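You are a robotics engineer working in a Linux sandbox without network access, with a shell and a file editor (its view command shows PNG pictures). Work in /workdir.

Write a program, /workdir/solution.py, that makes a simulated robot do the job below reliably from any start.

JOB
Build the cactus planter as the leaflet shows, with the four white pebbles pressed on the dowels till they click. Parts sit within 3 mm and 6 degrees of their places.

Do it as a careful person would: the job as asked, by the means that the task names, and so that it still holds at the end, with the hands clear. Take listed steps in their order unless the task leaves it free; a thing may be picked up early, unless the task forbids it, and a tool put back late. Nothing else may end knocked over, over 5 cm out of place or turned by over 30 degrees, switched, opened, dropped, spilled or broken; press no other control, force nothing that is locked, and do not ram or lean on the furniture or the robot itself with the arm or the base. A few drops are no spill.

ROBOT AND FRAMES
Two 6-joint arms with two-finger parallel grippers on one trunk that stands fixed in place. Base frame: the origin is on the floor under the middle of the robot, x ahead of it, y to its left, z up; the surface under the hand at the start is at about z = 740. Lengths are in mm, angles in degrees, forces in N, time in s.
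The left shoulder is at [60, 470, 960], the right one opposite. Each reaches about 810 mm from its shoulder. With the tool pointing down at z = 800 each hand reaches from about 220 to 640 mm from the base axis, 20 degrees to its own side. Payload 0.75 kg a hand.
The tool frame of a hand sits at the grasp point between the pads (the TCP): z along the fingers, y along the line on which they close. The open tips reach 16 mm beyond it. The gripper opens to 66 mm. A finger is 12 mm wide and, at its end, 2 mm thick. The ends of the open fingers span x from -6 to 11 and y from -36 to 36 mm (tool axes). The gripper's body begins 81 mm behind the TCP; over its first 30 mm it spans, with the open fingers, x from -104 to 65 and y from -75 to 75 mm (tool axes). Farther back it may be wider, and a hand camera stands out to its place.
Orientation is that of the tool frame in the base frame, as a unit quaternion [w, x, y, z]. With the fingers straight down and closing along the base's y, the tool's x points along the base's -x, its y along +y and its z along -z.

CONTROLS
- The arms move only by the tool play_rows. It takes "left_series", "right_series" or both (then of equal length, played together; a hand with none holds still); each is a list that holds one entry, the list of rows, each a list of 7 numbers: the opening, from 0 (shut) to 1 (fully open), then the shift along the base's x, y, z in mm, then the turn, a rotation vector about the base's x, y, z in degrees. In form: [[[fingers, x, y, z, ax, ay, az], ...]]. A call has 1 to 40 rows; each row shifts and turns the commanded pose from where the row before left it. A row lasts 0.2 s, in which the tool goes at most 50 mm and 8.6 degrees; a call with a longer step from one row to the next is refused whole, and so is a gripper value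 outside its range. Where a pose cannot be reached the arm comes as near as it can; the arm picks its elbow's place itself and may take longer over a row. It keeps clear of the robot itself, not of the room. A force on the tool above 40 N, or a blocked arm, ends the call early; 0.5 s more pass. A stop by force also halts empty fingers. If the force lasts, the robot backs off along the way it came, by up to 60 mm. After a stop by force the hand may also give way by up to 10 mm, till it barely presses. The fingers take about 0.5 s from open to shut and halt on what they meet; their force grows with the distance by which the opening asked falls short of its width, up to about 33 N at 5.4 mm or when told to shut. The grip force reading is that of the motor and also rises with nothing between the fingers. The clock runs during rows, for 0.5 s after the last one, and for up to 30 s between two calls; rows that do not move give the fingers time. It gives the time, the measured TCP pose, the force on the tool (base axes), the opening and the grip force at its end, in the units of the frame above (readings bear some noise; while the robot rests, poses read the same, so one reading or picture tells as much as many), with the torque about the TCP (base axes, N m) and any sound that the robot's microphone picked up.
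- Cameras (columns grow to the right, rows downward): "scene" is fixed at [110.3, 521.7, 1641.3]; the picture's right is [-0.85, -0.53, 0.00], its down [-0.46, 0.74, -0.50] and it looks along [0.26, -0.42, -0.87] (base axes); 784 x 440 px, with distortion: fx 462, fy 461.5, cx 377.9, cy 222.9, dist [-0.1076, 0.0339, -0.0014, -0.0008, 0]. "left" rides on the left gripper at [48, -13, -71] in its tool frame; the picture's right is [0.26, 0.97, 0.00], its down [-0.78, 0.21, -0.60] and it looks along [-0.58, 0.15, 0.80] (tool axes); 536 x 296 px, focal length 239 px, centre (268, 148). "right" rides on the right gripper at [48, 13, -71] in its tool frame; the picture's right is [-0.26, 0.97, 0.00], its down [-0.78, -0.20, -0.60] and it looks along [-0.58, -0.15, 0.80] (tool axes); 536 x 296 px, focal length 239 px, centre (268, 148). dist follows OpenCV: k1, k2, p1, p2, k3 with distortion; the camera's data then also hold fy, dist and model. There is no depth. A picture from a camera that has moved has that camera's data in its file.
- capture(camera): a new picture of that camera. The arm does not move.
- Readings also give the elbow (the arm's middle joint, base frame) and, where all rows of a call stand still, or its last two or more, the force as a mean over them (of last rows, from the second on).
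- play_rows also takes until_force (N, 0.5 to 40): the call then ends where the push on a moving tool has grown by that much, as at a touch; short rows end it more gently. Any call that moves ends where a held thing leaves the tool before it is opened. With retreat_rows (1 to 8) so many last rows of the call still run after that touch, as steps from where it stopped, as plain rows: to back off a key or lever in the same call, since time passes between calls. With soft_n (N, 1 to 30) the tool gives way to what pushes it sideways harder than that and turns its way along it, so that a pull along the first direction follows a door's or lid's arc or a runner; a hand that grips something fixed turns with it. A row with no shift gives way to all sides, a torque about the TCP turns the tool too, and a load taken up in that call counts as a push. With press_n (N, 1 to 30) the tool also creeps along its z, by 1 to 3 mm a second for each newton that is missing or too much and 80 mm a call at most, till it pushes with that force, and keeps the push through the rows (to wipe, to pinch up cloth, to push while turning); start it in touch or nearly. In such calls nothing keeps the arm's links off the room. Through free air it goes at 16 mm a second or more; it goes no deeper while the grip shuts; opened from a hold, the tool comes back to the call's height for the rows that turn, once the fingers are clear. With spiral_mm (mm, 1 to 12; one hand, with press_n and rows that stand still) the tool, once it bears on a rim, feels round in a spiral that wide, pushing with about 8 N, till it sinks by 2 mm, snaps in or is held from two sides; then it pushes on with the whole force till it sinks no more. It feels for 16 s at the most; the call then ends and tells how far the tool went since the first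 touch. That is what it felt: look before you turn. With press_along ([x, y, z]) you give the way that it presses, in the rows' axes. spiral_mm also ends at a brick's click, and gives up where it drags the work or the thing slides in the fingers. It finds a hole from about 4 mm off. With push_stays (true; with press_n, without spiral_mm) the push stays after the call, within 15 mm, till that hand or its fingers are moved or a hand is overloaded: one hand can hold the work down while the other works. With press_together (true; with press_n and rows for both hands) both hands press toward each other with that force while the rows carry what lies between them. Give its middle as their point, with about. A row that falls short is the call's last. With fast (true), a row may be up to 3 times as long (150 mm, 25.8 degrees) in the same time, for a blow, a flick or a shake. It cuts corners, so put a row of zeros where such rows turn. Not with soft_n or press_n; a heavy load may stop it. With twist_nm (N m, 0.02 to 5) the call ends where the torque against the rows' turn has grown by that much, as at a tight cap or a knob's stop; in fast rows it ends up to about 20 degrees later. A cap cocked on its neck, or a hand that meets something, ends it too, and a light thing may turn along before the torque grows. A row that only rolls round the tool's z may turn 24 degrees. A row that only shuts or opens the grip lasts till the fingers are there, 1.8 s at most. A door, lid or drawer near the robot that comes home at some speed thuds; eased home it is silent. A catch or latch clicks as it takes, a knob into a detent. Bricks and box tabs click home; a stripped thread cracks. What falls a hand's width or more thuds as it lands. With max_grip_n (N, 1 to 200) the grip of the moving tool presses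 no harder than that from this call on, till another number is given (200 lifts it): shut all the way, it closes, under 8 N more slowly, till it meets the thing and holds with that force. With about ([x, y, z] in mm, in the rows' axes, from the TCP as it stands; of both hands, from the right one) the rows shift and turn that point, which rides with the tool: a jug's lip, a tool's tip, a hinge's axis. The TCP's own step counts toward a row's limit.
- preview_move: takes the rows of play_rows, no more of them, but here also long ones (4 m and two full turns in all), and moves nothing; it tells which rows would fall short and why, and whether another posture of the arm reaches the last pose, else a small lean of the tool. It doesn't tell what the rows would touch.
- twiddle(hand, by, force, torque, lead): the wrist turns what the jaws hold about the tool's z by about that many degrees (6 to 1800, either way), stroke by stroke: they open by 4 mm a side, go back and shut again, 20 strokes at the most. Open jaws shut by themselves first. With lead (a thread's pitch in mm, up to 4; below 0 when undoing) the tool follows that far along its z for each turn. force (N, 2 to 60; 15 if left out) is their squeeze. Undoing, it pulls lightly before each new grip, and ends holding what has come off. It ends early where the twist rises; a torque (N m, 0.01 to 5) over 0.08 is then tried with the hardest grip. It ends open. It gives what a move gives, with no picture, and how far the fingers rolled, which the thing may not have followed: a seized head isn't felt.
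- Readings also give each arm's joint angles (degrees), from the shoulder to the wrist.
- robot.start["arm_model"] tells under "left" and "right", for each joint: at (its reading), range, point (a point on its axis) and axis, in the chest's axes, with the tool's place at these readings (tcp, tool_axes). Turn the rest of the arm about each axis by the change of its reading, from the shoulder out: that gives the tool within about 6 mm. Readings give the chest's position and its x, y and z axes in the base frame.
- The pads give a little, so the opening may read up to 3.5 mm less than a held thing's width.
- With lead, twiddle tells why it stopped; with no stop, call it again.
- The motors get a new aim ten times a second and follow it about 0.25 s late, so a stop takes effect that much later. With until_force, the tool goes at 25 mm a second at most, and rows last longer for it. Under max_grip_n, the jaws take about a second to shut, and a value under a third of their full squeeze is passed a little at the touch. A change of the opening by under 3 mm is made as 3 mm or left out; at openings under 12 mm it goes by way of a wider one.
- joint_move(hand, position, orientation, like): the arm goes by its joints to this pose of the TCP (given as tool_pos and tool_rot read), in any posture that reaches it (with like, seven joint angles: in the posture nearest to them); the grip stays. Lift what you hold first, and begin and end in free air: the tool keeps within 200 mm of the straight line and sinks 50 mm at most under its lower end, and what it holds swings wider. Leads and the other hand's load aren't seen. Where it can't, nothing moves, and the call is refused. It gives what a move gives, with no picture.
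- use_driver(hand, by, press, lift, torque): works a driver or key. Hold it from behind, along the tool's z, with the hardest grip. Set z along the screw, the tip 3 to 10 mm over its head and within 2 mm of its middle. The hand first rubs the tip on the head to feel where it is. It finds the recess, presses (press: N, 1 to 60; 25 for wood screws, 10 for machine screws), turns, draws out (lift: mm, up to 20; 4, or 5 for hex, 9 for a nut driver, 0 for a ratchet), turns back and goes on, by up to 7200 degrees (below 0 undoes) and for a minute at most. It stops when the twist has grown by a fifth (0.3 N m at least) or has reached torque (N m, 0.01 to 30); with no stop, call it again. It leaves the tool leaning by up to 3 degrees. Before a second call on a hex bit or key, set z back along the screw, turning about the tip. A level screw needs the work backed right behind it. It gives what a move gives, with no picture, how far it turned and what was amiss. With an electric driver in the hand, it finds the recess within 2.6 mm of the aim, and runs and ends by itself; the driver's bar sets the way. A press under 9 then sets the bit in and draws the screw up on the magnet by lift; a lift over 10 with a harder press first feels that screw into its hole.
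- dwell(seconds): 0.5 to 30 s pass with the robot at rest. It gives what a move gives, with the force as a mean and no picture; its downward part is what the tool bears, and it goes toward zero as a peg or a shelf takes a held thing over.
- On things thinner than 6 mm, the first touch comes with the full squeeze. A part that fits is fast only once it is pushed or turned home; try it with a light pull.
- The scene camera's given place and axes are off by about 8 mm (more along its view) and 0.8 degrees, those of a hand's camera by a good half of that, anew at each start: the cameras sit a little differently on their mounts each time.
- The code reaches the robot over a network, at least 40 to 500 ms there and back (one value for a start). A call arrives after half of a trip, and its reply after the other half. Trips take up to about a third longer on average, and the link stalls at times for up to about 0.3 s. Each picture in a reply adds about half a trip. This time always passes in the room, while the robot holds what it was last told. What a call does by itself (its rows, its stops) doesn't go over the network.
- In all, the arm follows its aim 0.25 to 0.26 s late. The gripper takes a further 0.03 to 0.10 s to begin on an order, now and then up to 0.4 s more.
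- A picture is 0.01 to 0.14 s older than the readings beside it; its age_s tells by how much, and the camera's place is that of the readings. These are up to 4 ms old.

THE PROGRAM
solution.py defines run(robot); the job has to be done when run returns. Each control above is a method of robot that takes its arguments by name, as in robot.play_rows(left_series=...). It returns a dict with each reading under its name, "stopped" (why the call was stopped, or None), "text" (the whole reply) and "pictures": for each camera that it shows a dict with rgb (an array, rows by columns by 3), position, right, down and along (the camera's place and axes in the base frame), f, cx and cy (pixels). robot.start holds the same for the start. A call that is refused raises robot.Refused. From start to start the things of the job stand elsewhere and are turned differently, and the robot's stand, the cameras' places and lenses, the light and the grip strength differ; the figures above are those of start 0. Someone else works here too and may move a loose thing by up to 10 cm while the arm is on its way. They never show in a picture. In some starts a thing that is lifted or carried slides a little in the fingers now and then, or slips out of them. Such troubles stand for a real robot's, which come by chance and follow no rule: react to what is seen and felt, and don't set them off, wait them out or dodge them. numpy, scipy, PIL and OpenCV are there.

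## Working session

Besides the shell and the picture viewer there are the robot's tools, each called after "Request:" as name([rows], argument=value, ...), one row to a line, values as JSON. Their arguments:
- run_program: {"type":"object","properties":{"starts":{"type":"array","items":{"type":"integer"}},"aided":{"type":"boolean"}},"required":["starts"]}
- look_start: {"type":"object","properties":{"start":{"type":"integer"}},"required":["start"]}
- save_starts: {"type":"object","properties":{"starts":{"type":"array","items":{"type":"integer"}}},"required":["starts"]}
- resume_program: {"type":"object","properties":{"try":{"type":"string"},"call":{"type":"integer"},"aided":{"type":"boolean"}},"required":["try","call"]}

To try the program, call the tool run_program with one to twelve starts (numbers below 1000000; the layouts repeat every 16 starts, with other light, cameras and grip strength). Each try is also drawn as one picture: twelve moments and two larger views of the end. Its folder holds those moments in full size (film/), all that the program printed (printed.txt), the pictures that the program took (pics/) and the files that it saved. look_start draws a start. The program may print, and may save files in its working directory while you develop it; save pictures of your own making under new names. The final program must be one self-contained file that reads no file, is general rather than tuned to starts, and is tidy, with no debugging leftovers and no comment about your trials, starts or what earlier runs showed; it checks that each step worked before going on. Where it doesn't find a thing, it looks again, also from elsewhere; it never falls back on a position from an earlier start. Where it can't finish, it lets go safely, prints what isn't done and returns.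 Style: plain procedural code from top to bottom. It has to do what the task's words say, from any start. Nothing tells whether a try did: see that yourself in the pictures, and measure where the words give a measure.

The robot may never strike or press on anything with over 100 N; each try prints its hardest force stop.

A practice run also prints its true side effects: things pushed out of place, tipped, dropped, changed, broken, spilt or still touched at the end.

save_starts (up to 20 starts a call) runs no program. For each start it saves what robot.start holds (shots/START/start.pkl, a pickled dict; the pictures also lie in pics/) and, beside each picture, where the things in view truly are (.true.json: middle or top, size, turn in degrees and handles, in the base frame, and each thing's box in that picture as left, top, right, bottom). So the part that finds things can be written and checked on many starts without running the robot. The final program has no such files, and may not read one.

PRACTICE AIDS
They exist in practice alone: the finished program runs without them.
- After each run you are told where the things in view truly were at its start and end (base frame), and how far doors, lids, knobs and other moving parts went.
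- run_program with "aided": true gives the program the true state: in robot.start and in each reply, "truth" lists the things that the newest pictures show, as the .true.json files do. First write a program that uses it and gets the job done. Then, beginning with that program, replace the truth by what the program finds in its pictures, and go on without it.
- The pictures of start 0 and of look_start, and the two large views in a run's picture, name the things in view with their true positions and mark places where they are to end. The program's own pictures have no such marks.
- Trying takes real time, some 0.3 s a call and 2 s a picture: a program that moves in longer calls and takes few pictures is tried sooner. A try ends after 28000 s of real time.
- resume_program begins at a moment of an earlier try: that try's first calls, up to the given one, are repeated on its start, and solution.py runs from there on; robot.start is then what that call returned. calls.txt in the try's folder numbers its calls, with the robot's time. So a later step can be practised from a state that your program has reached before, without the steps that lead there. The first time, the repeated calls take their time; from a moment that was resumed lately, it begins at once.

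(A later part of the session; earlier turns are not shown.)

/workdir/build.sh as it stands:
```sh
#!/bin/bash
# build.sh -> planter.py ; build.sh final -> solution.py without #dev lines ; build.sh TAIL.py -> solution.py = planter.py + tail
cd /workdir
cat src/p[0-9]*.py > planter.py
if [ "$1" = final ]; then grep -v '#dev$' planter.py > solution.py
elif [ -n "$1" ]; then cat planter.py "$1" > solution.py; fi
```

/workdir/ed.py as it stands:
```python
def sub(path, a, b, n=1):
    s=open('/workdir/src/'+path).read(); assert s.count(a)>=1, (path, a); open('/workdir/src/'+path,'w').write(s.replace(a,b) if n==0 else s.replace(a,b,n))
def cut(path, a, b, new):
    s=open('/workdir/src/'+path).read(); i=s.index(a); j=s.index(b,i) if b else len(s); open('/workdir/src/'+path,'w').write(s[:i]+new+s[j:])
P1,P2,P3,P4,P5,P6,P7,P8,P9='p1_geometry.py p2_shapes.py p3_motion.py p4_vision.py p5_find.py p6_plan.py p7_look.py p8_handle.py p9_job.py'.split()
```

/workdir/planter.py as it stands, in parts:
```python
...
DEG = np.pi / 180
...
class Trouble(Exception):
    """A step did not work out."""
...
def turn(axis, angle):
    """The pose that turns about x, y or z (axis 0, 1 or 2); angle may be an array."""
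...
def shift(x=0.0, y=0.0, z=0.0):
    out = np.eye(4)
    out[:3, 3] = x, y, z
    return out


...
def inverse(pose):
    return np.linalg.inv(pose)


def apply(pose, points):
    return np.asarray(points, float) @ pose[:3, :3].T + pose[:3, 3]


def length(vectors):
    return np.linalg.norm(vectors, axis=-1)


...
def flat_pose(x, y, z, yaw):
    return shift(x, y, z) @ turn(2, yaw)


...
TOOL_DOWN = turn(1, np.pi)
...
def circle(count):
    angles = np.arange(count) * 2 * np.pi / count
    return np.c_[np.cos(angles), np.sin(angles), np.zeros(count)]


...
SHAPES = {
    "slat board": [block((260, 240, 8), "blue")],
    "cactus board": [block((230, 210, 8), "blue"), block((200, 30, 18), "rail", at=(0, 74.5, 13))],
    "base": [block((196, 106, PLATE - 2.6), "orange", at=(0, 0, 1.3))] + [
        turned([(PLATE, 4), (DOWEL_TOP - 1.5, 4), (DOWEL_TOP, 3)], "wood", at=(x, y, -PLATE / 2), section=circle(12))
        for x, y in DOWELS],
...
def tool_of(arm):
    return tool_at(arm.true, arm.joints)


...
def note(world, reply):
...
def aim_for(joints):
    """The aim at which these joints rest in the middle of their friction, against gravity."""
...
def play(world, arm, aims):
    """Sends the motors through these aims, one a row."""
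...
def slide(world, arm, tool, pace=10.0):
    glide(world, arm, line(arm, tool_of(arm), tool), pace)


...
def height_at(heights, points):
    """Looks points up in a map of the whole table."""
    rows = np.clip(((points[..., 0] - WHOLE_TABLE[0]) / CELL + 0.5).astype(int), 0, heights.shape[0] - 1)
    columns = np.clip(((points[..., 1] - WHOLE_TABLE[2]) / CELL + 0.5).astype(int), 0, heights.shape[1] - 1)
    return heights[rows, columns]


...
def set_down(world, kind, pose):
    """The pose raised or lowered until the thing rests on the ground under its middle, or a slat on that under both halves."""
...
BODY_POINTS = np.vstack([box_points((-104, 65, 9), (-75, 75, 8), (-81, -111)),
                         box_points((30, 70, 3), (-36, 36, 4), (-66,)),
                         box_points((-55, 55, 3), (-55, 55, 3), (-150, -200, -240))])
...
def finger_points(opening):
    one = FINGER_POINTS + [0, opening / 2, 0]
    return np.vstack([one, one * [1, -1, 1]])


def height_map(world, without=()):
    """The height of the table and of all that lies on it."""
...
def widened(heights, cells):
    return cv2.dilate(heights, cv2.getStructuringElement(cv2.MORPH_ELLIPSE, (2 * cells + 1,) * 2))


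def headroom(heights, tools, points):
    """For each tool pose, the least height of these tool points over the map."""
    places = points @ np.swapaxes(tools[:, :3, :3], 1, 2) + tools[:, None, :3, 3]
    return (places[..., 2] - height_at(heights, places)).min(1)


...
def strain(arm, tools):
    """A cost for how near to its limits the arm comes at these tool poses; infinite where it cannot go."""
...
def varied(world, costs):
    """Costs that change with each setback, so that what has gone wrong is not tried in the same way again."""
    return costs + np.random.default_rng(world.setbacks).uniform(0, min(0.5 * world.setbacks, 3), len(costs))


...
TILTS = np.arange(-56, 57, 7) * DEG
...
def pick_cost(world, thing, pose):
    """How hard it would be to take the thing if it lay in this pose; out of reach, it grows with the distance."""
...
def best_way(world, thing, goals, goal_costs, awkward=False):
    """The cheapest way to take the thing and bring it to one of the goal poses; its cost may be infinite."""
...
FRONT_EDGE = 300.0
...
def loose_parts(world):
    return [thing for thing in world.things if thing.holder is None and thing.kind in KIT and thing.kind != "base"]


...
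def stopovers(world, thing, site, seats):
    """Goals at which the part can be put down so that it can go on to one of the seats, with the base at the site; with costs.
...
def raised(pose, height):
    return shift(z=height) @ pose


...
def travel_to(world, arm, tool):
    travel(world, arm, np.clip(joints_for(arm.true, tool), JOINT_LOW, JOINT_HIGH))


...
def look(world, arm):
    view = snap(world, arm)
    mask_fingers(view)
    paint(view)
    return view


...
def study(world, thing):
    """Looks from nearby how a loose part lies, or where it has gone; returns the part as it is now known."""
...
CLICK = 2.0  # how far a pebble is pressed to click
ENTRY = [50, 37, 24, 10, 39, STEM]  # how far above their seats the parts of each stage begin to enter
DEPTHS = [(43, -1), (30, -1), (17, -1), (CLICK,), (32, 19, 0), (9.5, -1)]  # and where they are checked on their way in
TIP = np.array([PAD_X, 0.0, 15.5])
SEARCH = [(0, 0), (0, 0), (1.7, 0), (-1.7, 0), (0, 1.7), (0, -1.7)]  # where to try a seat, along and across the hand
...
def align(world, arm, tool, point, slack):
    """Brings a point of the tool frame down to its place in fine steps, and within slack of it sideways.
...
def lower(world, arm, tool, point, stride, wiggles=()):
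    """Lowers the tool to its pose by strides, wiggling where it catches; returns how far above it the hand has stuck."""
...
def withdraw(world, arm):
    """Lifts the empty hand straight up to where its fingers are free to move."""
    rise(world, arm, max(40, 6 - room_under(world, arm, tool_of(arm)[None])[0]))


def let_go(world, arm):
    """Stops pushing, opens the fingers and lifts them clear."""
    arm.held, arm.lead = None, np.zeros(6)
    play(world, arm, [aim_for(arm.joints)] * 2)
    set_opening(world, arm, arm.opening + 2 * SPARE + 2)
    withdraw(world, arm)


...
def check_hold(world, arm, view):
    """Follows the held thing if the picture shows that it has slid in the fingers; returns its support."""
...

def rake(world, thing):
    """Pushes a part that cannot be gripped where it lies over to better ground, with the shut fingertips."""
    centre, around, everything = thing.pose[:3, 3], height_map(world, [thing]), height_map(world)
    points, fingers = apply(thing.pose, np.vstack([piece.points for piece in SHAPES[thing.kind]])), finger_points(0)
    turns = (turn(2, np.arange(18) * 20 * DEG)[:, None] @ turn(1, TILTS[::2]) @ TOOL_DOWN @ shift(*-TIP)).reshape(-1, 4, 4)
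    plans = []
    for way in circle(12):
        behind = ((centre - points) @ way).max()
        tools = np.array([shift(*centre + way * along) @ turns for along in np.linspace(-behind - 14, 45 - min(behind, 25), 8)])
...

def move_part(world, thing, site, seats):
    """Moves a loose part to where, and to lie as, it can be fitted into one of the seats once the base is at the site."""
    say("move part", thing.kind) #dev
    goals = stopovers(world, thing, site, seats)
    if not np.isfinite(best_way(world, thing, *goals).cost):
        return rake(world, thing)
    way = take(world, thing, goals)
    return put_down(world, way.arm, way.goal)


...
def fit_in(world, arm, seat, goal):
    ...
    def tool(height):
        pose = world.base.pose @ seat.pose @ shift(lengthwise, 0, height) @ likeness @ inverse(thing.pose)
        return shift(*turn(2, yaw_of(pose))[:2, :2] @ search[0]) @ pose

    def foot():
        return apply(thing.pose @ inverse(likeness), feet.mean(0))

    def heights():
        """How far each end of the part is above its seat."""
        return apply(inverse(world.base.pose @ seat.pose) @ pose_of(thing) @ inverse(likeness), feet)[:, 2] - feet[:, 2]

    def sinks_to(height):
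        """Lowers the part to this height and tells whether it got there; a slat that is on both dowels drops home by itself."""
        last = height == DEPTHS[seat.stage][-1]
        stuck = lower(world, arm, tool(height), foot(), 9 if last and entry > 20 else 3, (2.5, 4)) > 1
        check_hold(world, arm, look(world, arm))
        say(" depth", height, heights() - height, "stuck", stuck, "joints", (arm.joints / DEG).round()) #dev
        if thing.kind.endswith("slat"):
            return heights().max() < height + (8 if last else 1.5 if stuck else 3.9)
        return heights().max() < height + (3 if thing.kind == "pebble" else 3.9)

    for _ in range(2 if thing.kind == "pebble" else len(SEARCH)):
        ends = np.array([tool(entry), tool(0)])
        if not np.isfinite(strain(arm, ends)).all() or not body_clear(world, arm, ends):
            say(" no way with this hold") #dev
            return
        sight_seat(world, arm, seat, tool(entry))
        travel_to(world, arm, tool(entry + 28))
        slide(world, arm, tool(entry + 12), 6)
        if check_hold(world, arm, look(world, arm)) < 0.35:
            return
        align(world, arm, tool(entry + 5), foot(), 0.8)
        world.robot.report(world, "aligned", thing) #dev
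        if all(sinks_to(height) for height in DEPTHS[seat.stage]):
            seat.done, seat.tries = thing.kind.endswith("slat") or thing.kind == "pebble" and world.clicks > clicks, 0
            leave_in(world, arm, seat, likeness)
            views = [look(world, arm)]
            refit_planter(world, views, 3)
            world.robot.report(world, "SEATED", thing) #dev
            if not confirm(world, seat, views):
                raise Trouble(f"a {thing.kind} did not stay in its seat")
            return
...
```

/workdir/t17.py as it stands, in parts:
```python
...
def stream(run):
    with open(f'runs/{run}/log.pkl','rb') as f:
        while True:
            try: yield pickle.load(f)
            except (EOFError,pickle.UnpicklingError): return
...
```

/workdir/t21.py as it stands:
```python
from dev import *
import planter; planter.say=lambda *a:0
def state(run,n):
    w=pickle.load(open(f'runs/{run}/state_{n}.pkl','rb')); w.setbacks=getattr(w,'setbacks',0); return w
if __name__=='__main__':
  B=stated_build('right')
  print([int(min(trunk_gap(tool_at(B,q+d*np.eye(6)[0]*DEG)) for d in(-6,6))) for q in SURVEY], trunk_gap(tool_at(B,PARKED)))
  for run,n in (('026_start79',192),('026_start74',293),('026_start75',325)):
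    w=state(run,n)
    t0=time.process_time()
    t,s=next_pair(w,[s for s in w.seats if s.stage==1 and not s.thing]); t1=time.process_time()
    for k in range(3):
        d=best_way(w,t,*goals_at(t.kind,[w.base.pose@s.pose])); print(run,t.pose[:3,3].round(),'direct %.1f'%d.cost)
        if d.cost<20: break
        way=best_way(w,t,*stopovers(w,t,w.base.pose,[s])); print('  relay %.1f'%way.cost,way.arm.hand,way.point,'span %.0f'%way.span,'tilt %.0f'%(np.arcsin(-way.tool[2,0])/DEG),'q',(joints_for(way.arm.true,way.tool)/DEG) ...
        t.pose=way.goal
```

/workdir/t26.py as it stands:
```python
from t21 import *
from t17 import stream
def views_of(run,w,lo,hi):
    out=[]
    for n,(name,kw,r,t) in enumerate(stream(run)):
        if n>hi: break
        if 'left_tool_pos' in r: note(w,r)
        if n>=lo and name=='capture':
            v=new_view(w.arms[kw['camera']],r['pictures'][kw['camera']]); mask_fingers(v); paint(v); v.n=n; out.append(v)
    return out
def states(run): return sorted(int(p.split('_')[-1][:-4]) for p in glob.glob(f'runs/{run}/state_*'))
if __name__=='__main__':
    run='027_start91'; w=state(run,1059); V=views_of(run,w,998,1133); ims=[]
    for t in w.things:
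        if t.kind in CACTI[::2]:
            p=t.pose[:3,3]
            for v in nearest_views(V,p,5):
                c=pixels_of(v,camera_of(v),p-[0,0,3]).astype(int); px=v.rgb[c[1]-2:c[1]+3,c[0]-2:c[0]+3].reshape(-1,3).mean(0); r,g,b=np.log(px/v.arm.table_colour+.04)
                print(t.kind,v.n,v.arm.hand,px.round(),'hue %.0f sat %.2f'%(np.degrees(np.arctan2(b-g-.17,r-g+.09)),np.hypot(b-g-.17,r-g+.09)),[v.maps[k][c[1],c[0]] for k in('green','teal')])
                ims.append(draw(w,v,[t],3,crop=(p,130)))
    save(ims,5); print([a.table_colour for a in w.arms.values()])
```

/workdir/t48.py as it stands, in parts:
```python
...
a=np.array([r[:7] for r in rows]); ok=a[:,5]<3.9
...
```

```bash
cd /workdir; cat > t55.py <<'E'
from t26 import *
import sys
run,lo,hi=sys.argv[1],int(sys.argv[2]),int(sys.argv[3]); w=state(run,max(s for s in states(run) if s<lo)); B=None
for n,(nm,kw,r,t) in enumerate(stream(run)):
    if n>hi: break
    T=r.get('truth',[])
    for b in T:
        if b['name']=='planter base': B=flat_pose(*b['centre'][:2],748.5,b['yaw']*DEG); B=B if B[:2,0]@w.base.pose[:2,0]>0 else B@turn(2,np.pi)
    if n>=lo and 'left_tool_pos' in r:
        note(w,r); a=w.arms[sys.argv[4]]; tool=inverse(w.base.pose)@tool_of(a)
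        P=[(apply(inverse(B),x['centre']).round(1).tolist(),x['tilt']) for x in T if 'finial' in x['name'] and length(apply(inverse(B),x['centre'])[:2]-tool[:2,3])<55]
        print(n,nm,len(list(kw.values())[0][0]) if nm=='play_rows' else '',apply(tool,[3,0,2]).round(1),'y',tool[:2,1].round(1),'z',tool[:3,2].round(2),P,'open',a.opening,r[a.hand+'_ft_force'])
E
python t55.py 031_start150 709 724 right | sed -e 's/  */ /g' -e 's/\[ /[/g'; cat t48.py
```

```text
709 play_rows 7 [83.6 32.7 86.9] y [-1. 0.] z [0. 0.29 -0.96] [([81.8, 33.7, 83.5], 10)] open 22.7 [-1.9, -4.0, 0.6]
711 play_rows 3 [83.5 33.4 82.9] y [-1. 0.] z [0. 0.3 -0.95] [([82.0, 34.7, 79.5], 10)] open 22.7 [-0.5, 0.5, 1.4]
712 play_rows 3 [84.3 33.9 77.9] y [-1. 0.] z [0.01 0.3 -0.95] [([83.2, 35.5, 74.5], 10)] open 22.7 [0.5, 2.3, 1.0]
713 play_rows 4 [85.7 35.4 74.1] y [-1. 0.] z [0.01 0.31 -0.95] [([84.4, 36.2, 70.5], 11)] open 22.7 [-4.9, -10.1, 0.1]
714 play_rows 4 [84. 34.2 70.9] y [-1. 0.] z [0.01 0.31 -0.95] [([82.2, 35.7, 67.5], 11)] open 22.7 [-3.3, -6.4, 1.4]
715 play_rows 4 [83.6 33. 71.1] y [-1. 0.] z [0.01 0.3 -0.95] [([82.0, 34.7, 67.5], 10)] open 22.7 [-4.4, -7.7, 4.5]
716 play_rows 4 [83. 32.3 69.8] y [-1. 0.] z [0.01 0.3 -0.95] [([81.8, 33.7, 66.5], 16)] open 22.7 [1.2, 1.9, 6.9]
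717 play_rows 26 [83.1 33.8 66.6] y [-1. 0.] z [0.01 0.31 -0.95] [([82.2, 35.7, 63.5], 19)] open 22.7 [-0.5, -2.1, 6.4]
718 play_rows 3 [83. 33.8 66.6] y [-1. 0.] z [0.01 0.31 -0.95] [([82.2, 35.7, 63.5], 19)] open 22.7 [0.6, 2.6, 9.9]
719 play_rows 3 [83.1 33.8 66.5] y [-1. 0.] z [0.01 0.31 -0.95] [([82.2, 35.7, 63.5], 19)] open 22.7 [-3.2, -5.4, 10.8]
721 play_rows 2 [82.2 31.5 71.8] y [-1. 0.] z [0.01 0.3 -0.95] [([80.8, 33.9, 68.5], 19)] open 22.7 [-4.5, -9.2, 0.2]
722 play_rows 2 [80.9 30.2 70.9] y [-1. 0.] z [0. 0.3 -0.95] [([49.7, 2.7, 21.5], 91)] open 40.6 [3.8, 6.2, 1.0]
723 play_rows 9 [80.3 30.1 116.1] y [-1. 0.] z [-0. 0.29 -0.96] [([49.7, 2.7, 20.5], 90)] open 40.6 [0.4, 0.4, -0.9]
import glob,re,numpy as np
rows=[]
num=lambda s:[float(x) for x in re.findall(r'-?\d+\.?\d*',s)]
for d in sorted(glob.glob('runs/0[23][0679]*')):
    L=open(d+'/dev.txt').read().split('\n'); kind=None; first=None; gap=lag=0; wig=0
    for l in L:
        if l.startswith(' > aligned'): kind=re.search(r'\d+ (\D+?)( true|$)',l).group(1); first=None; wig=0; n=l.split()[2]
        elif l.startswith('  lower'): v=num(l); gap,lag=-v[5],v[6]
        elif l.startswith('  wiggle'): wig+=1
        elif l.startswith(' depth') and kind and 'slat' in kind:
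            v=num(l)
            if first is None: first=(max(v[1:3]),abs(v[1]-v[2]),gap,lag,wig)
            elif first[0]<3.9: rows.append((*first,max(v[1:3]),abs(v[1]-v[2]),d[5:],n,kind)); kind=None
print(len(rows))
a=np.array([r[:7] for r in rows]); ok=a[:,5]<3.9
print('max',np.percentile(a[ok,0],[50,90,97,100]),'diff',np.percentile(a[ok,1],[50,90,97,100]),'gap',np.percentile(a[ok,2],[50,90,97,100]))
for r in rows:
    if r[5]>=3.9 or r[0]>2.3: print(' '.join('%.1f'%x for x in r[:7]),*r[7:])
```

```bash
cd /workdir; cat > t56.py <<'E'
from t26 import *
import re
rows=[]
for run in sorted(os.path.basename(p) for p in glob.glob('runs/030_*')+glob.glob('runs/031_*')):
    ev={int(m.group(1)):m.group(2) for m in re.finditer(r'SEATED (\d+) (\D+?) true',open(f'runs/{run}/dev.txt').read())}
    H=[]
    for n,(nm,kw,r,t) in enumerate(stream(run)):
        H.append((nm,kw,{k:v for k,v in r.items() if k not in('pictures','truth','text')}))
        if n in ev:
            h=kw['camera']; a,b,c=H[n-5][2],H[n-3][2],H[n-2][2]
            if H[n-4][0]!='capture': continue
            p=lambda r:np.array(r[h+'_tool_pos']); cmd=np.array(H[n-3][1][h+'_series'][0])[:,1:4].sum(0)
            rows.append((ev[n],run[-3:],n,p(b)-p(a),p(c)-p(b),cmd,a[h+'_ft_force'][2],b[h+'_ft_force'][2]))
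for kind in ('long slat','short slat','pebble','bed','cactus'):
    R=[r for r in rows if kind in r[0]]; q=lambda f:np.percentile([f(r) for r in R],[0,10,50,90,100]).round(1)
    print(kind,len(R),'dz',q(lambda r:r[3][2]),'dxy',q(lambda r:length(r[3][:2])),'cmd z',q(lambda r:r[5][2]),'| open dz',q(lambda r:r[4][2]),'dxy',q(lambda r:length(r[4][:2])),'F',q(lambda r:r[6]),q(lambda r:r[7]))
for r in sorted([r for r in rows if r[0]=='pebble'],key=lambda r:-r[3][2])[:8]: print(r[1:3],r[3].round(1),r[4].round(1),r[5].round(1),r[6:])
E
python t56.py | sed -e 's/  */ /g' -e 's/\[ /[/g'
```

```text
long slat 91 dz [-0.1 0. 0.2 2.2 4.6] dxy [0. 0.1 0.2 0.7 1.3] cmd z [9.2 13.1 17.7 20.2 22.8] | open dz [-2.8 -0.3 0.1 0.8 3.2] dxy [0. 0.1 0.7 1.6 2.6] F [1.6 4.8 8.7 11.1 14.2] [-2.8 -2. -1. 0.3 1.5]
short slat 46 dz [-0.1 0. 0.1 0.8 2.7] dxy [0. 0.1 0.2 0.6 1.2] cmd z [9.9 13.2 17.1 19.1 21. ] | open dz [-1. -0.1 0.2 0.4 2.6] dxy [0. 0.2 0.4 1.6 2.4] F [0.9 5.4 8.9 11.8 12.8] [-2.4 -1.9 -1.1 0.1 0.6]
pebble 89 dz [-0.9 -0.2 0.1 1.6 7.1] dxy [0. 0. 0.3 0.8 2.3] cmd z [6.5 7.6 11. 15.2 19.9] | open dz [-2.7 -0.3 0.1 0.7 1.8] dxy [0. 0.1 0.6 1.3 2.2] F [-0.4 0.6 2.4 6.2 10.8] [-2.9 -1.8 -1. 0.3 2. ]
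bed 21 dz [-1.1 -0.4 0. 1.4 3.1] dxy [0. 0.1 0.3 1.3 2.1] cmd z [4.8 8.1 10.3 14.8 16.6] | open dz [-3.4 -1.6 0.1 0.5 0.8] dxy [0.1 0.2 0.6 1.3 2.2] F [0. 0.4 1.4 5.3 7. ] [-3.2 -2.6 -0.9 0.5 0.6]
cactus 63 dz [-0.5 -0.1 0.1 1.5 6.5] dxy [0. 0.1 0.3 0.9 1.4] cmd z [8. 10.5 13.7 16.2 20. ] | open dz [-5.2 -0.6 0.1 0.8 3. ] dxy [0. 0.1 0.5 1.1 3.1] F [0.1 1.2 4.7 8.4 11.3] [-3.2 -2. -1.1 0.3 2.1]
('157', 494) [1.2 1.9 7.1] [0.3 0.2 0.1] [1.9 4. 11.6] (0.6, 0.4)
('156', 506) [1.3 1.8 5.8] [1.7 0.1 1.1] [3.9 3.6 9.3] (3.2, 1.1)
('150', 724) [0.4 2.3 5.3] [1. 1.5 -0.8] [2.5 3.2 16.3] (10.8, 0.2)
('137', 531) [0.8 0.7 2.8] [0.2 1. 0.2] [2.2 2.3 7.6] (0.5, -0.3)
('149', 684) [0.2 -0.8 2.7] [1.1 -0.2 0.1] [-0.5 -3.4 14.4] (8.5, -1.4)
('136', 1010) [0.6 0.8 2.4] [1.1 0.8 1.4] [4.6 1.3 8.5] (-0.4, 0.3)
('136', 900) [1. 0.3 2.3] [1.5 0.9 0.7] [6.3 2. 7.2] (1.5, 0.6)
('144', 511) [0.3 0.5 2.1] [-0.1 1.3 -0.1] [2.2 2.1 6.8] (0.9, 0.6)
```

```bash
cd /workdir; cat > t48.py <<'E'
import glob,re,numpy as np
rows=[]
num=lambda s:[float(x) for x in re.findall(r'-?\d+\.?\d*',s)]
for d in sorted(glob.glob('runs/02[679]*')+glob.glob('runs/03[01]*')):
    L=open(d+'/dev.txt').read().split('\n'); kind=None; first=None; gap=lag=0; wig=0
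    for l in L:
        if l.startswith(' > aligned'): kind=re.search(r'\d+ (\D+?)( true|$)',l).group(1); first=None; wig=0; n=l.split()[2]
        elif l.startswith('  lower'): v=num(l); gap,lag=-v[5],v[6]
        elif l.startswith('  wiggle'): wig+=1
        elif l.startswith(' depth') and kind and 'slat' in kind:
            v=num(l)
            if first is None: first=(max(v[1:3]),abs(v[1]-v[2]),gap,lag,wig); rows.append([*first,np.nan,np.nan,d[5:],n,kind])
            else: rows[-1][5:7]=max(v[1:3]),abs(v[1]-v[2])
a=np.array([r[:7] for r in rows]); ok=a[:,5]<8
print(len(rows),ok.sum(),'max',np.percentile(a[ok,0],[50,90,97,100]),'diff',np.percentile(a[ok,1],[50,90,97,100]),'gap',np.percentile(a[ok,2],[50,90,97,100]))
for r in sorted(rows,key=lambda r:r[0]):
    if not r[5]<8 or r[0]>2.0 or r[1]>3.3: print(' '.join('%.1f'%x for x in r[:7]),r[7][:3],r[7][9:],r[8],r[9][:2])
E
python t48.py
```

```text
362 292 max [-0.12    1.408   2.0216  3.79  ] diff [ 0.89    2.567   5.3518 11.87  ] gap [-0.55   0.718  0.91   1.   ]
-2.1 5.6 -3.4 0.0 2.0 1.2 1.5 029 108 391 lo
-1.2 8.6 -4.7 0.0 1.0 1.0 1.6 027 86 365 lo
-0.2 5.3 -2.4 0.0 1.0 1.4 2.3 031 150 481 lo
0.9 8.6 -3.5 0.0 1.0 2.1 0.7 029 111 179 lo
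1.5 4.4 -0.6 0.0 1.0 2.5 3.0 027 89 342 lo
1.6 4.5 -0.2 0.0 0.0 2.9 4.7 030 134 387 lo
1.8 6.0 -1.0 0.0 1.0 3.9 5.2 030 143 485 lo
1.8 5.1 -0.3 0.0 1.0 1.6 0.4 031 150 301 lo
1.9 3.6 -1.3 0.0 0.0 2.6 0.8 027 93 392 lo
2.0 2.3 0.7 0.0 0.0 17.3 1.7 031 154 520 lo
2.1 1.4 0.6 0.0 1.0 1.4 1.2 027 96 306 sh
2.2 3.4 0.4 0.0 1.0 2.9 1.2 030 138 218 lo
2.3 8.2 -1.0 0.0 2.0 2.4 3.7 027 86 209 lo
2.5 0.5 2.3 4.9 1.0 nan nan 031 158 211 lo
2.6 1.5 1.0 0.1 0.0 0.7 0.4 030 131 217 sh
2.8 8.4 -3.2 0.0 0.0 1.1 0.6 027 101 317 lo
2.9 6.3 -0.3 0.4 1.0 6.2 6.6 027 95 428 lo
2.9 3.6 0.8 0.0 1.0 2.1 0.2 029 111 265 lo
3.3 11.9 -2.3 0.0 0.0 2.0 0.5 029 107 201 lo
3.7 3.3 2.2 5.8 0.0 21.4 19.3 030 129 412 lo
3.8 8.9 0.7 1.6 0.0 1.7 0.3 031 157 278 sh
3.9 8.1 -0.4 0.0 0.0 46.1 29.5 031 154 212 lo
4.0 8.4 0.2 0.0 1.0 nan nan 027 89 324 lo
4.6 8.9 0.4 0.7 1.0 nan nan 027 86 479 lo
4.8 0.2 4.6 5.5 2.0 nan nan 029 99 288 lo
4.9 0.1 5.1 5.0 2.0 nan nan 029 99 248 lo
4.9 0.3 4.9 4.2 2.0 nan nan 029 99 268 lo
5.0 9.1 0.3 1.2 2.0 nan nan 029 111 225 lo
5.0 0.5 4.9 4.4 2.0 nan nan 029 99 309 lo
5.1 0.0 4.9 5.1 2.0 nan nan 027 83 355 lo
5.1 5.4 1.5 4.8 0.0 nan nan 029 112 324 lo
5.2 0.2 5.5 4.9 2.0 nan nan 029 99 230 lo
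5.2 0.5 4.8 5.1 2.0 nan nan 027 83 375 lo
5.5 1.3 4.8 5.6 2.0 nan nan 030 129 253 lo
5.5 0.3 5.1 6.2 2.0 nan nan 030 129 232 lo
5.6 10.9 -0.2 0.0 2.0 nan nan 027 83 172 lo
5.9 0.2 5.6 5.0 2.0 nan nan 030 129 215 lo
6.0 0.2 6.9 5.2 2.0 nan nan 027 83 336 lo
6.1 0.0 6.3 4.5 2.0 nan nan 027 90 333 sh
6.1 10.1 0.7 0.0 1.0 nan nan 029 111 159 lo
6.2 0.3 6.7 4.7 2.0 nan nan 029 110 253 lo
6.2 0.1 5.6 4.8 2.0 nan nan 027 96 360 lo
6.3 0.6 6.4 6.2 2.0 nan nan 029 97 385 sh
6.3 14.2 -0.1 2.6 1.0 nan nan 031 150 459 lo
6.4 0.3 5.8 4.3 2.0 nan nan 027 96 379 lo
6.5 0.1 5.8 4.6 2.0 nan nan 030 129 313 sh
6.5 2.2 5.9 6.0 2.0 nan nan 031 146 327 lo
6.6 0.4 6.5 4.8 2.0 nan nan 029 98 261 sh
6.7 0.1 6.8 5.4 2.0 nan nan 031 149 254 lo
6.8 3.5 6.1 4.5 2.0 nan nan 027 86 398 lo
6.8 2.5 5.8 4.7 2.0 nan nan 030 134 217 lo
6.8 0.3 6.5 4.7 2.0 nan nan 027 86 266 sh
6.8 0.1 6.7 4.1 2.0 nan nan 027 91 265 lo
6.8 0.9 6.1 4.4 2.0 nan nan 027 96 343 lo
6.8 0.7 6.5 5.2 2.0 nan nan 029 97 368 sh
6.9 1.7 5.6 5.5 2.0 nan nan 027 96 430 lo
6.9 0.0 7.1 4.8 2.0 nan nan 027 86 250 sh
6.9 0.5 6.7 5.3 2.0 nan nan 030 137 163 lo
6.9 0.2 7.1 5.9 2.0 nan nan 030 137 144 lo
7.0 0.5 5.9 4.3 2.0 nan nan 031 158 152 lo
7.0 0.4 6.9 5.4 2.0 nan nan 029 102 318 sh
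7.1 16.4 -0.6 1.2 1.0 nan nan 027 86 419 lo
7.1 0.2 7.7 5.3 2.0 nan nan 029 107 480 lo
7.1 0.4 7.3 5.7 2.0 nan nan 027 91 463 lo
7.1 12.5 -0.2 0.0 2.0 nan nan 030 139 397 lo
7.2 0.7 6.6 4.5 2.0 nan nan 031 155 279 lo
7.3 1.5 6.2 6.9 2.0 nan nan 027 96 286 sh
7.3 4.6 4.5 6.3 2.0 nan nan 027 95 177 lo
7.3 17.4 -1.8 0.0 2.0 nan nan 031 154 498 lo
7.4 13.9 0.8 1.4 0.0 nan nan 027 86 440 lo
7.5 4.0 5.9 6.4 2.0 nan nan 027 86 459 lo
7.5 0.5 6.6 4.7 2.0 nan nan 029 111 369 sh
7.5 1.9 6.4 4.2 2.0 nan nan 029 111 141 lo
7.5 1.5 6.0 4.8 2.0 nan nan 029 111 245 lo
7.5 4.2 5.3 6.9 2.0 nan nan 027 95 158 lo
7.5 15.3 0.6 3.7 2.0 nan nan 027 86 497 lo
7.6 1.5 6.6 4.9 2.0 nan nan 029 109 358 lo
7.6 0.4 6.9 4.8 2.0 nan nan 031 155 494 lo
8.0 4.3 6.6 5.3 2.0 nan nan 027 95 138 lo
8.1 1.8 7.2 4.4 2.0 nan nan 029 107 424 lo
8.3 1.8 7.4 5.4 2.0 nan nan 031 155 441 lo
8.5 1.6 7.2 6.8 2.0 nan nan 029 107 381 lo
8.5 2.1 7.2 4.4 2.0 nan nan 029 107 405 lo
8.9 1.6 7.0 4.7 2.0 nan nan 029 111 390 sh
9.1 2.4 7.9 6.6 2.0 nan nan 031 155 223 lo
9.5 2.7 7.7 6.0 2.0 nan nan 031 155 205 lo
9.5 2.6 8.0 6.1 2.0 nan nan 031 155 512 lo
10.1 4.6 6.5 6.7 2.0 nan nan 029 109 377 lo
```

```bash
cd /workdir; ls tail*; cat tail_res*.py 2>/dev/null | head -30; ls runs/031_start150 | tr '\n' ' '; cat > e54.py <<'E'
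from ed import *
cut(P8,'    def sinks_to(height):','    for _ in range(2 if thing.kind == "pebble" else len(SEARCH)):','''    def sinks_to(height, leeway):
        """Lowers the part to this height and tells whether both ends got there; in doubt, a slat is sent a little deeper."""
        for deeper in (0, 2.5):
            lower(world, arm, tool(height - deeper), foot(), 9 if height < 1 and entry > 20 else 3, (2.5, 4))
            check_hold(world, arm, look(world, arm))
            say(" depth", height, heights() - height, "deeper", deeper, "joints", (arm.joints / DEG).round()) #dev
            excess = heights().max() - height - leeway
            if not (thing.kind.endswith("slat") and 0 < excess < 2.2 and np.ptp(heights()) < 12):
                break
        return excess < 0

''')
sub(P8,'if all(sinks_to(height) for height in DEPTHS[seat.stage]):','if all(sinks_to(*check) for check in DEPTHS[seat.stage]):')
sub(P8,'''DEPTHS = [(43, -1), (30, -1), (17, -1), (CLICK,), (32, 19, 0), (9.5, -1)]  # and where they are checked on their way in
''','''# the heights at which they are checked on their way in, each with how much higher the part may seem to be
DEPTHS = [[(entry - 7, 2.2), (-1, 8)] for entry in ENTRY[:3]] + [
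    [(CLICK, 3)], [(32, 3.9), (19, 3.9), (0, 3.9)], [(9.5, 3.9), (-1, 3.9)]]
''')
sub(P8,'''    """Stops pushing, opens the fingers and lifts them clear."""
    arm.held, arm.lead = None, np.zeros(6)
    play(world, arm, [aim_for(arm.joints)] * 2)
''','''    """Eases the push, though not so far as to lift the part, opens the fingers and lifts them clear."""
    arm.held, arm.lead = None, np.zeros(6)
    play(world, arm, [0.55 * arm.aim + 0.45 * aim_for(arm.joints)] * 2)
''')
cut(P8,'def rake(world, thing):','def move_part','''def strokes(world, thing, way):
    """Strokes of the shut fingertips that push the thing along a level way: poses by strokes, and their costs.

    Where there is no room behind the thing, a stroke begins on its shoulder."""
    centre, around, everything = thing.pose[:3, 3], height_map(world, [thing]), height_map(world)
    points, fingers = apply(thing.pose, np.vstack([piece.points for piece in SHAPES[thing.kind]])), finger_points(0)
    behind, ahead = ((centre - points) @ way).max(), points + way * np.arange(15, 60, 10)[:, None, None]
    blocked = (height_at(around, ahead) > ahead[..., 2] + 2) | (ahead[..., 0] < FRONT_EDGE)
    cost = pick_cost(world, thing, shift(*45 * way) @ thing.pose) + 200 * blocked.mean() + behind / 20 + world.dice.uniform()
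    turns = (turn(2, np.arange(18) * 20 * DEG)[:, None] @ turn(1, TILTS[::2]) @ TOOL_DOWN @ shift(*-TIP)).reshape(-1, 4, 4)
    found = []
    for gap in (14, 5, 0, -4, -8):
        tools = np.array([shift(*centre + way * along) @ turns for along in np.linspace(-behind - gap, 45 - min(behind, 25), 8)])
        lifts = np.max([2 - headroom(widened(around, 1), stop, fingers) for stop in tools], 0).clip(-3)
        tools[..., 2, 3] += lifts
        clear = np.min([headroom(widened(everything, 3), stop, BODY_POINTS) for stop in tools], 0) > 3
        clear &= lifts < 0.8 * (points[:, 2].max() - centre[2])
        perched = np.maximum(-headroom(everything, tools[0], fingers), 0)
        found.append((tools, np.where(clear, cost + (14 - gap) / 3 + perched / 2 + lifts / 4 + 3 * turns[:, 2, 2], np.inf)))
    return np.concatenate([tools for tools, _ in found], 1), np.concatenate([costs for _, costs in found])


def rake(world, thing):
    """Pushes a part that cannot be gripped where it lies over to better ground."""
    plans = []
    for way in circle(12):
        tools, costs = strokes(world, thing, way)
        for arm in world.arms.values():
            totals = varied(world, costs + strain(arm, tools).mean(0))
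            plans.append((totals.min(), arm, tools[:, totals.argmin()]))
    cost, arm, tools = min(plans, key=lambda plan: plan[0])
    say("rake", thing.kind, cost, arm.hand, tools[0, :3, 3], tools[-1, :3, 3], tools[0, :3, 2]) #dev
    if not np.isfinite(cost):
        raise Trouble(f"the {thing.kind} is out of reach")
    arm.order = 0
    travel_to(world, arm, raised(tools[0], 45))
    slide(world, arm, raised(tools[0], 18), 7)
    align(world, arm, raised(tools[0], 14), TIP, 1.2)
    lower(world, arm, tools[0], TIP, 3)
    slide(world, arm, tools[-1], 4)
    withdraw(world, arm)
    return study(world, thing)


''')
E
python e54.py; ./build.sh; cat > t57.py <<'E'
from t26 import *
import planter as P
w=state('031_start150',801); w.setbacks=0
peb=[t for t in loose_parts(w) if t.kind=='pebble' and length(t.pose[:2,3]-w.base.pose[:2,3])<90][0]
B=w.base.pose; print((inverse(B)@peb.pose).round(2)[:3]); p0=peb.pose.copy()
seat=[s for s in w.seats if s.kind=='pebble' and not s.thing]
class Stop(Exception): pass
def tt(w,a,t): raise Stop
P.travel_to=tt
def say(*a):
    if a[0]=='rake': print('   rake %.1f'%a[2],a[3],'from',apply(inverse(B),a[4]+15.5*a[6]).round(0),'to',apply(inverse(B),a[5]+15.5*a[6]).round(0),'z',(a[6]@B[:3,:3]).round(2))
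P.say=say
for x,y,R in [(None,0,0),(59,0,np.eye(4)),(59,14,np.eye(4)),(-59,-14,turn(0,np.pi/2)),(40,14,turn(2,.8)@turn(0,np.pi/2)),(20,0,turn(2,.8)@turn(0,np.pi/2)),(10,14,turn(2,.8)@turn(0,np.pi/2)),(10,14,np.eye(4)),(30,0,turn(0,np.pi/2)),(30,-14,turn(1,np.pi/2)),(30,5,turn(1,np.pi))]:
    peb.pose=p0 if x is None else set_down(w,'pebble',B@shift(x,y)@R)
    t0=time.process_time(); way=best_way(w,peb,*stopovers(w,peb,B,seat[:1])); print(x,y,'grasp %.1f'%way.cost,'%.1fs'%(time.process_time()-t0))
    if not np.isfinite(way.cost):
        t0=time.process_time()
        try: rake(w,peb)
        except (Stop,Trouble): print('   %.1fs'%(time.process_time()-t0))
E
python t57.py
```

```text
tail_dev.py
tail_exp.py
tail_res.py
tail_survey.py


def run(robot, run=run):
    import sys, pickle, os, time, traceback; sys.path.insert(0, '/workdir'); import devlog, json
    np.set_printoptions(precision=2, suppress=True, linewidth=200)
    robot = devlog.Log(robot, globals()); opts = json.load(open('/workdir/v/res.json')); globals().update(opts.get('set', {}))
    w = pickle.load(open('/workdir/runs/' + opts['state'], 'rb')); w.robot = robot; w.setbacks = opts.get('setbacks', 0)
    if 'left_tool_rot' in robot.start: note(w, robot.start)
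    first = [1]; real = survey
    globals().update(new_world=lambda r: w, wake=lambda w: 0, survey=lambda w: first.pop() if first else real(w))
    exec(opts.get('code', ''), globals(), {'w': w})
    try: run(robot)
    except Exception:
        say(traceback.format_exc()); print(traceback.format_exc()[-400:])
calls.txt dev.txt film film.png log.pkl opts.json pics printed.txt solution.py state_1037.pkl state_1053.pkl state_1125.pkl state_1193.pkl state_238.pkl state_279.pkl state_317.pkl state_355.pkl state_390.pkl state_432.pkl state_495.pkl state_546.pkl state_561.pkl state_629.pkl state_668.pkl state_684.pkl state_795.pkl state_863.pkl state_931.pkl state_999.pkl Traceback (most recent call last):
  File "/workdir/t57.py", line 3, in <module>
    w=state('031_start150',801); w.setbacks=0
  File "/workdir/t21.py", line 4, in state
    w=pickle.load(open(f'runs/{run}/state_{n}.pkl','rb')); w.setbacks=getattr(w,'setbacks',0); return w
                  ~~~~^^^^^^^^^^^^^^^^^^^^^^^^^^^^^^^^^^
FileNotFoundError: [Errno 2] No such file or directory: 'runs/031_start150/state_801.pkl'
```

```bash
cd /workdir && ls && cat t57.py && cat build.sh && wc -l src/*
```

```text
__pycache__
ab.py
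ab2.py
ba0.py
boxfit.py
build.sh
closeups.py
col.py
d.sh
dev.py
dev.txt
devlog.py
dragfit.py
e1.py
e2.py
e3.py
e50.py
e51.py
e52.py
e53.py
e54.py
ed.py
ev.sh
evalfind.py
geo0.py
kin0.py
labels.py
layouts.py
lump2.py
lump3.py
lump4.py
lump5.py
lumpfit.py
mt.py
ov.py
pics
pics.py
planter.py
plot.py
replay.py
runs
seg.sh
shapefit.py
shots
solution.py
src
src_026
src_027
src_029
src_030
src_031
src_ctx4
src_ctx5
src_ctx6
start0
stub.py
studies.py
survey_opt.py
t.py
t10.py
t11.py
t12.py
t13.py
t14.py
t15.py
t16.py
t17.py
t18.py
t19.py
t2.py
t20.py
t21.py
t22.py
t23.py
t24.py
t25.py
t26.py
t27.py
t28.py
t29.py
t3.py
t30.py
t31.py
t32.py
t33.py
t34.py
t35.py
t36.py
t37.py
t38.py
t39.py
t4.py
t40.py
t41.py
t42.py
t43.py
t44.py
t45.py
t46.py
t47.py
t48.py
t49.py
t5.py
t50.py
t51.py
t52.py
t53.py
t54.py
t55.py
t56.py
t57.py
t6.py
t7.py
t8.py
t9.py
tail_dev.py
tail_exp.py
tail_res.py
tail_survey.py
tm.py
tr.sh
trk0.py
v
from t26 import *
import planter as P
w=state('031_start150',801); w.setbacks=0
peb=[t for t in loose_parts(w) if t.kind=='pebble' and length(t.pose[:2,3]-w.base.pose[:2,3])<90][0]
B=w.base.pose; print((inverse(B)@peb.pose).round(2)[:3]); p0=peb.pose.copy()
seat=[s for s in w.seats if s.kind=='pebble' and not s.thing]
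class Stop(Exception): pass
def tt(w,a,t): raise Stop
P.travel_to=tt
def say(*a):
    if a[0]=='rake': print('   rake %.1f'%a[2],a[3],'from',apply(inverse(B),a[4]+15.5*a[6]).round(0),'to',apply(inverse(B),a[5]+15.5*a[6]).round(0),'z',(a[6]@B[:3,:3]).round(2))
P.say=say
for x,y,R in [(None,0,0),(59,0,np.eye(4)),(59,14,np.eye(4)),(-59,-14,turn(0,np.pi/2)),(40,14,turn(2,.8)@turn(0,np.pi/2)),(20,0,turn(2,.8)@turn(0,np.pi/2)),(10,14,turn(2,.8)@turn(0,np.pi/2)),(10,14,np.eye(4)),(30,0,turn(0,np.pi/2)),(30,-14,turn(1,np.pi/2)),(30,5,turn(1,np.pi))]:
    peb.pose=p0 if x is None else set_down(w,'pebble',B@shift(x,y)@R)
    t0=time.process_time(); way=best_way(w,peb,*stopovers(w,peb,B,seat[:1])); print(x,y,'grasp %.1f'%way.cost,'%.1fs'%(time.process_time()-t0))
    if not np.isfinite(way.cost):
        t0=time.process_time()
        try: rake(w,peb)
        except (Stop,Trouble): print('   %.1fs'%(time.process_time()-t0))
#!/bin/bash
# build.sh -> planter.py ; build.sh final -> solution.py without #dev lines ; build.sh TAIL.py -> solution.py = planter.py + tail
cd /workdir
cat src/p[0-9]*.py > planter.py
if [ "$1" = final ]; then grep -v '#dev$' planter.py > solution.py
elif [ -n "$1" ]; then cat planter.py "$1" > solution.py; fi
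   146 src/p1_geometry.py
   128 src/p2_shapes.py
   185 src/p3_motion.py
   364 src/p4_vision.py
   313 src/p5_find.py
   401 src/p6_plan.py
   280 src/p7_look.py
   434 src/p8_handle.py
   146 src/p9_job.py
  2397 total
```

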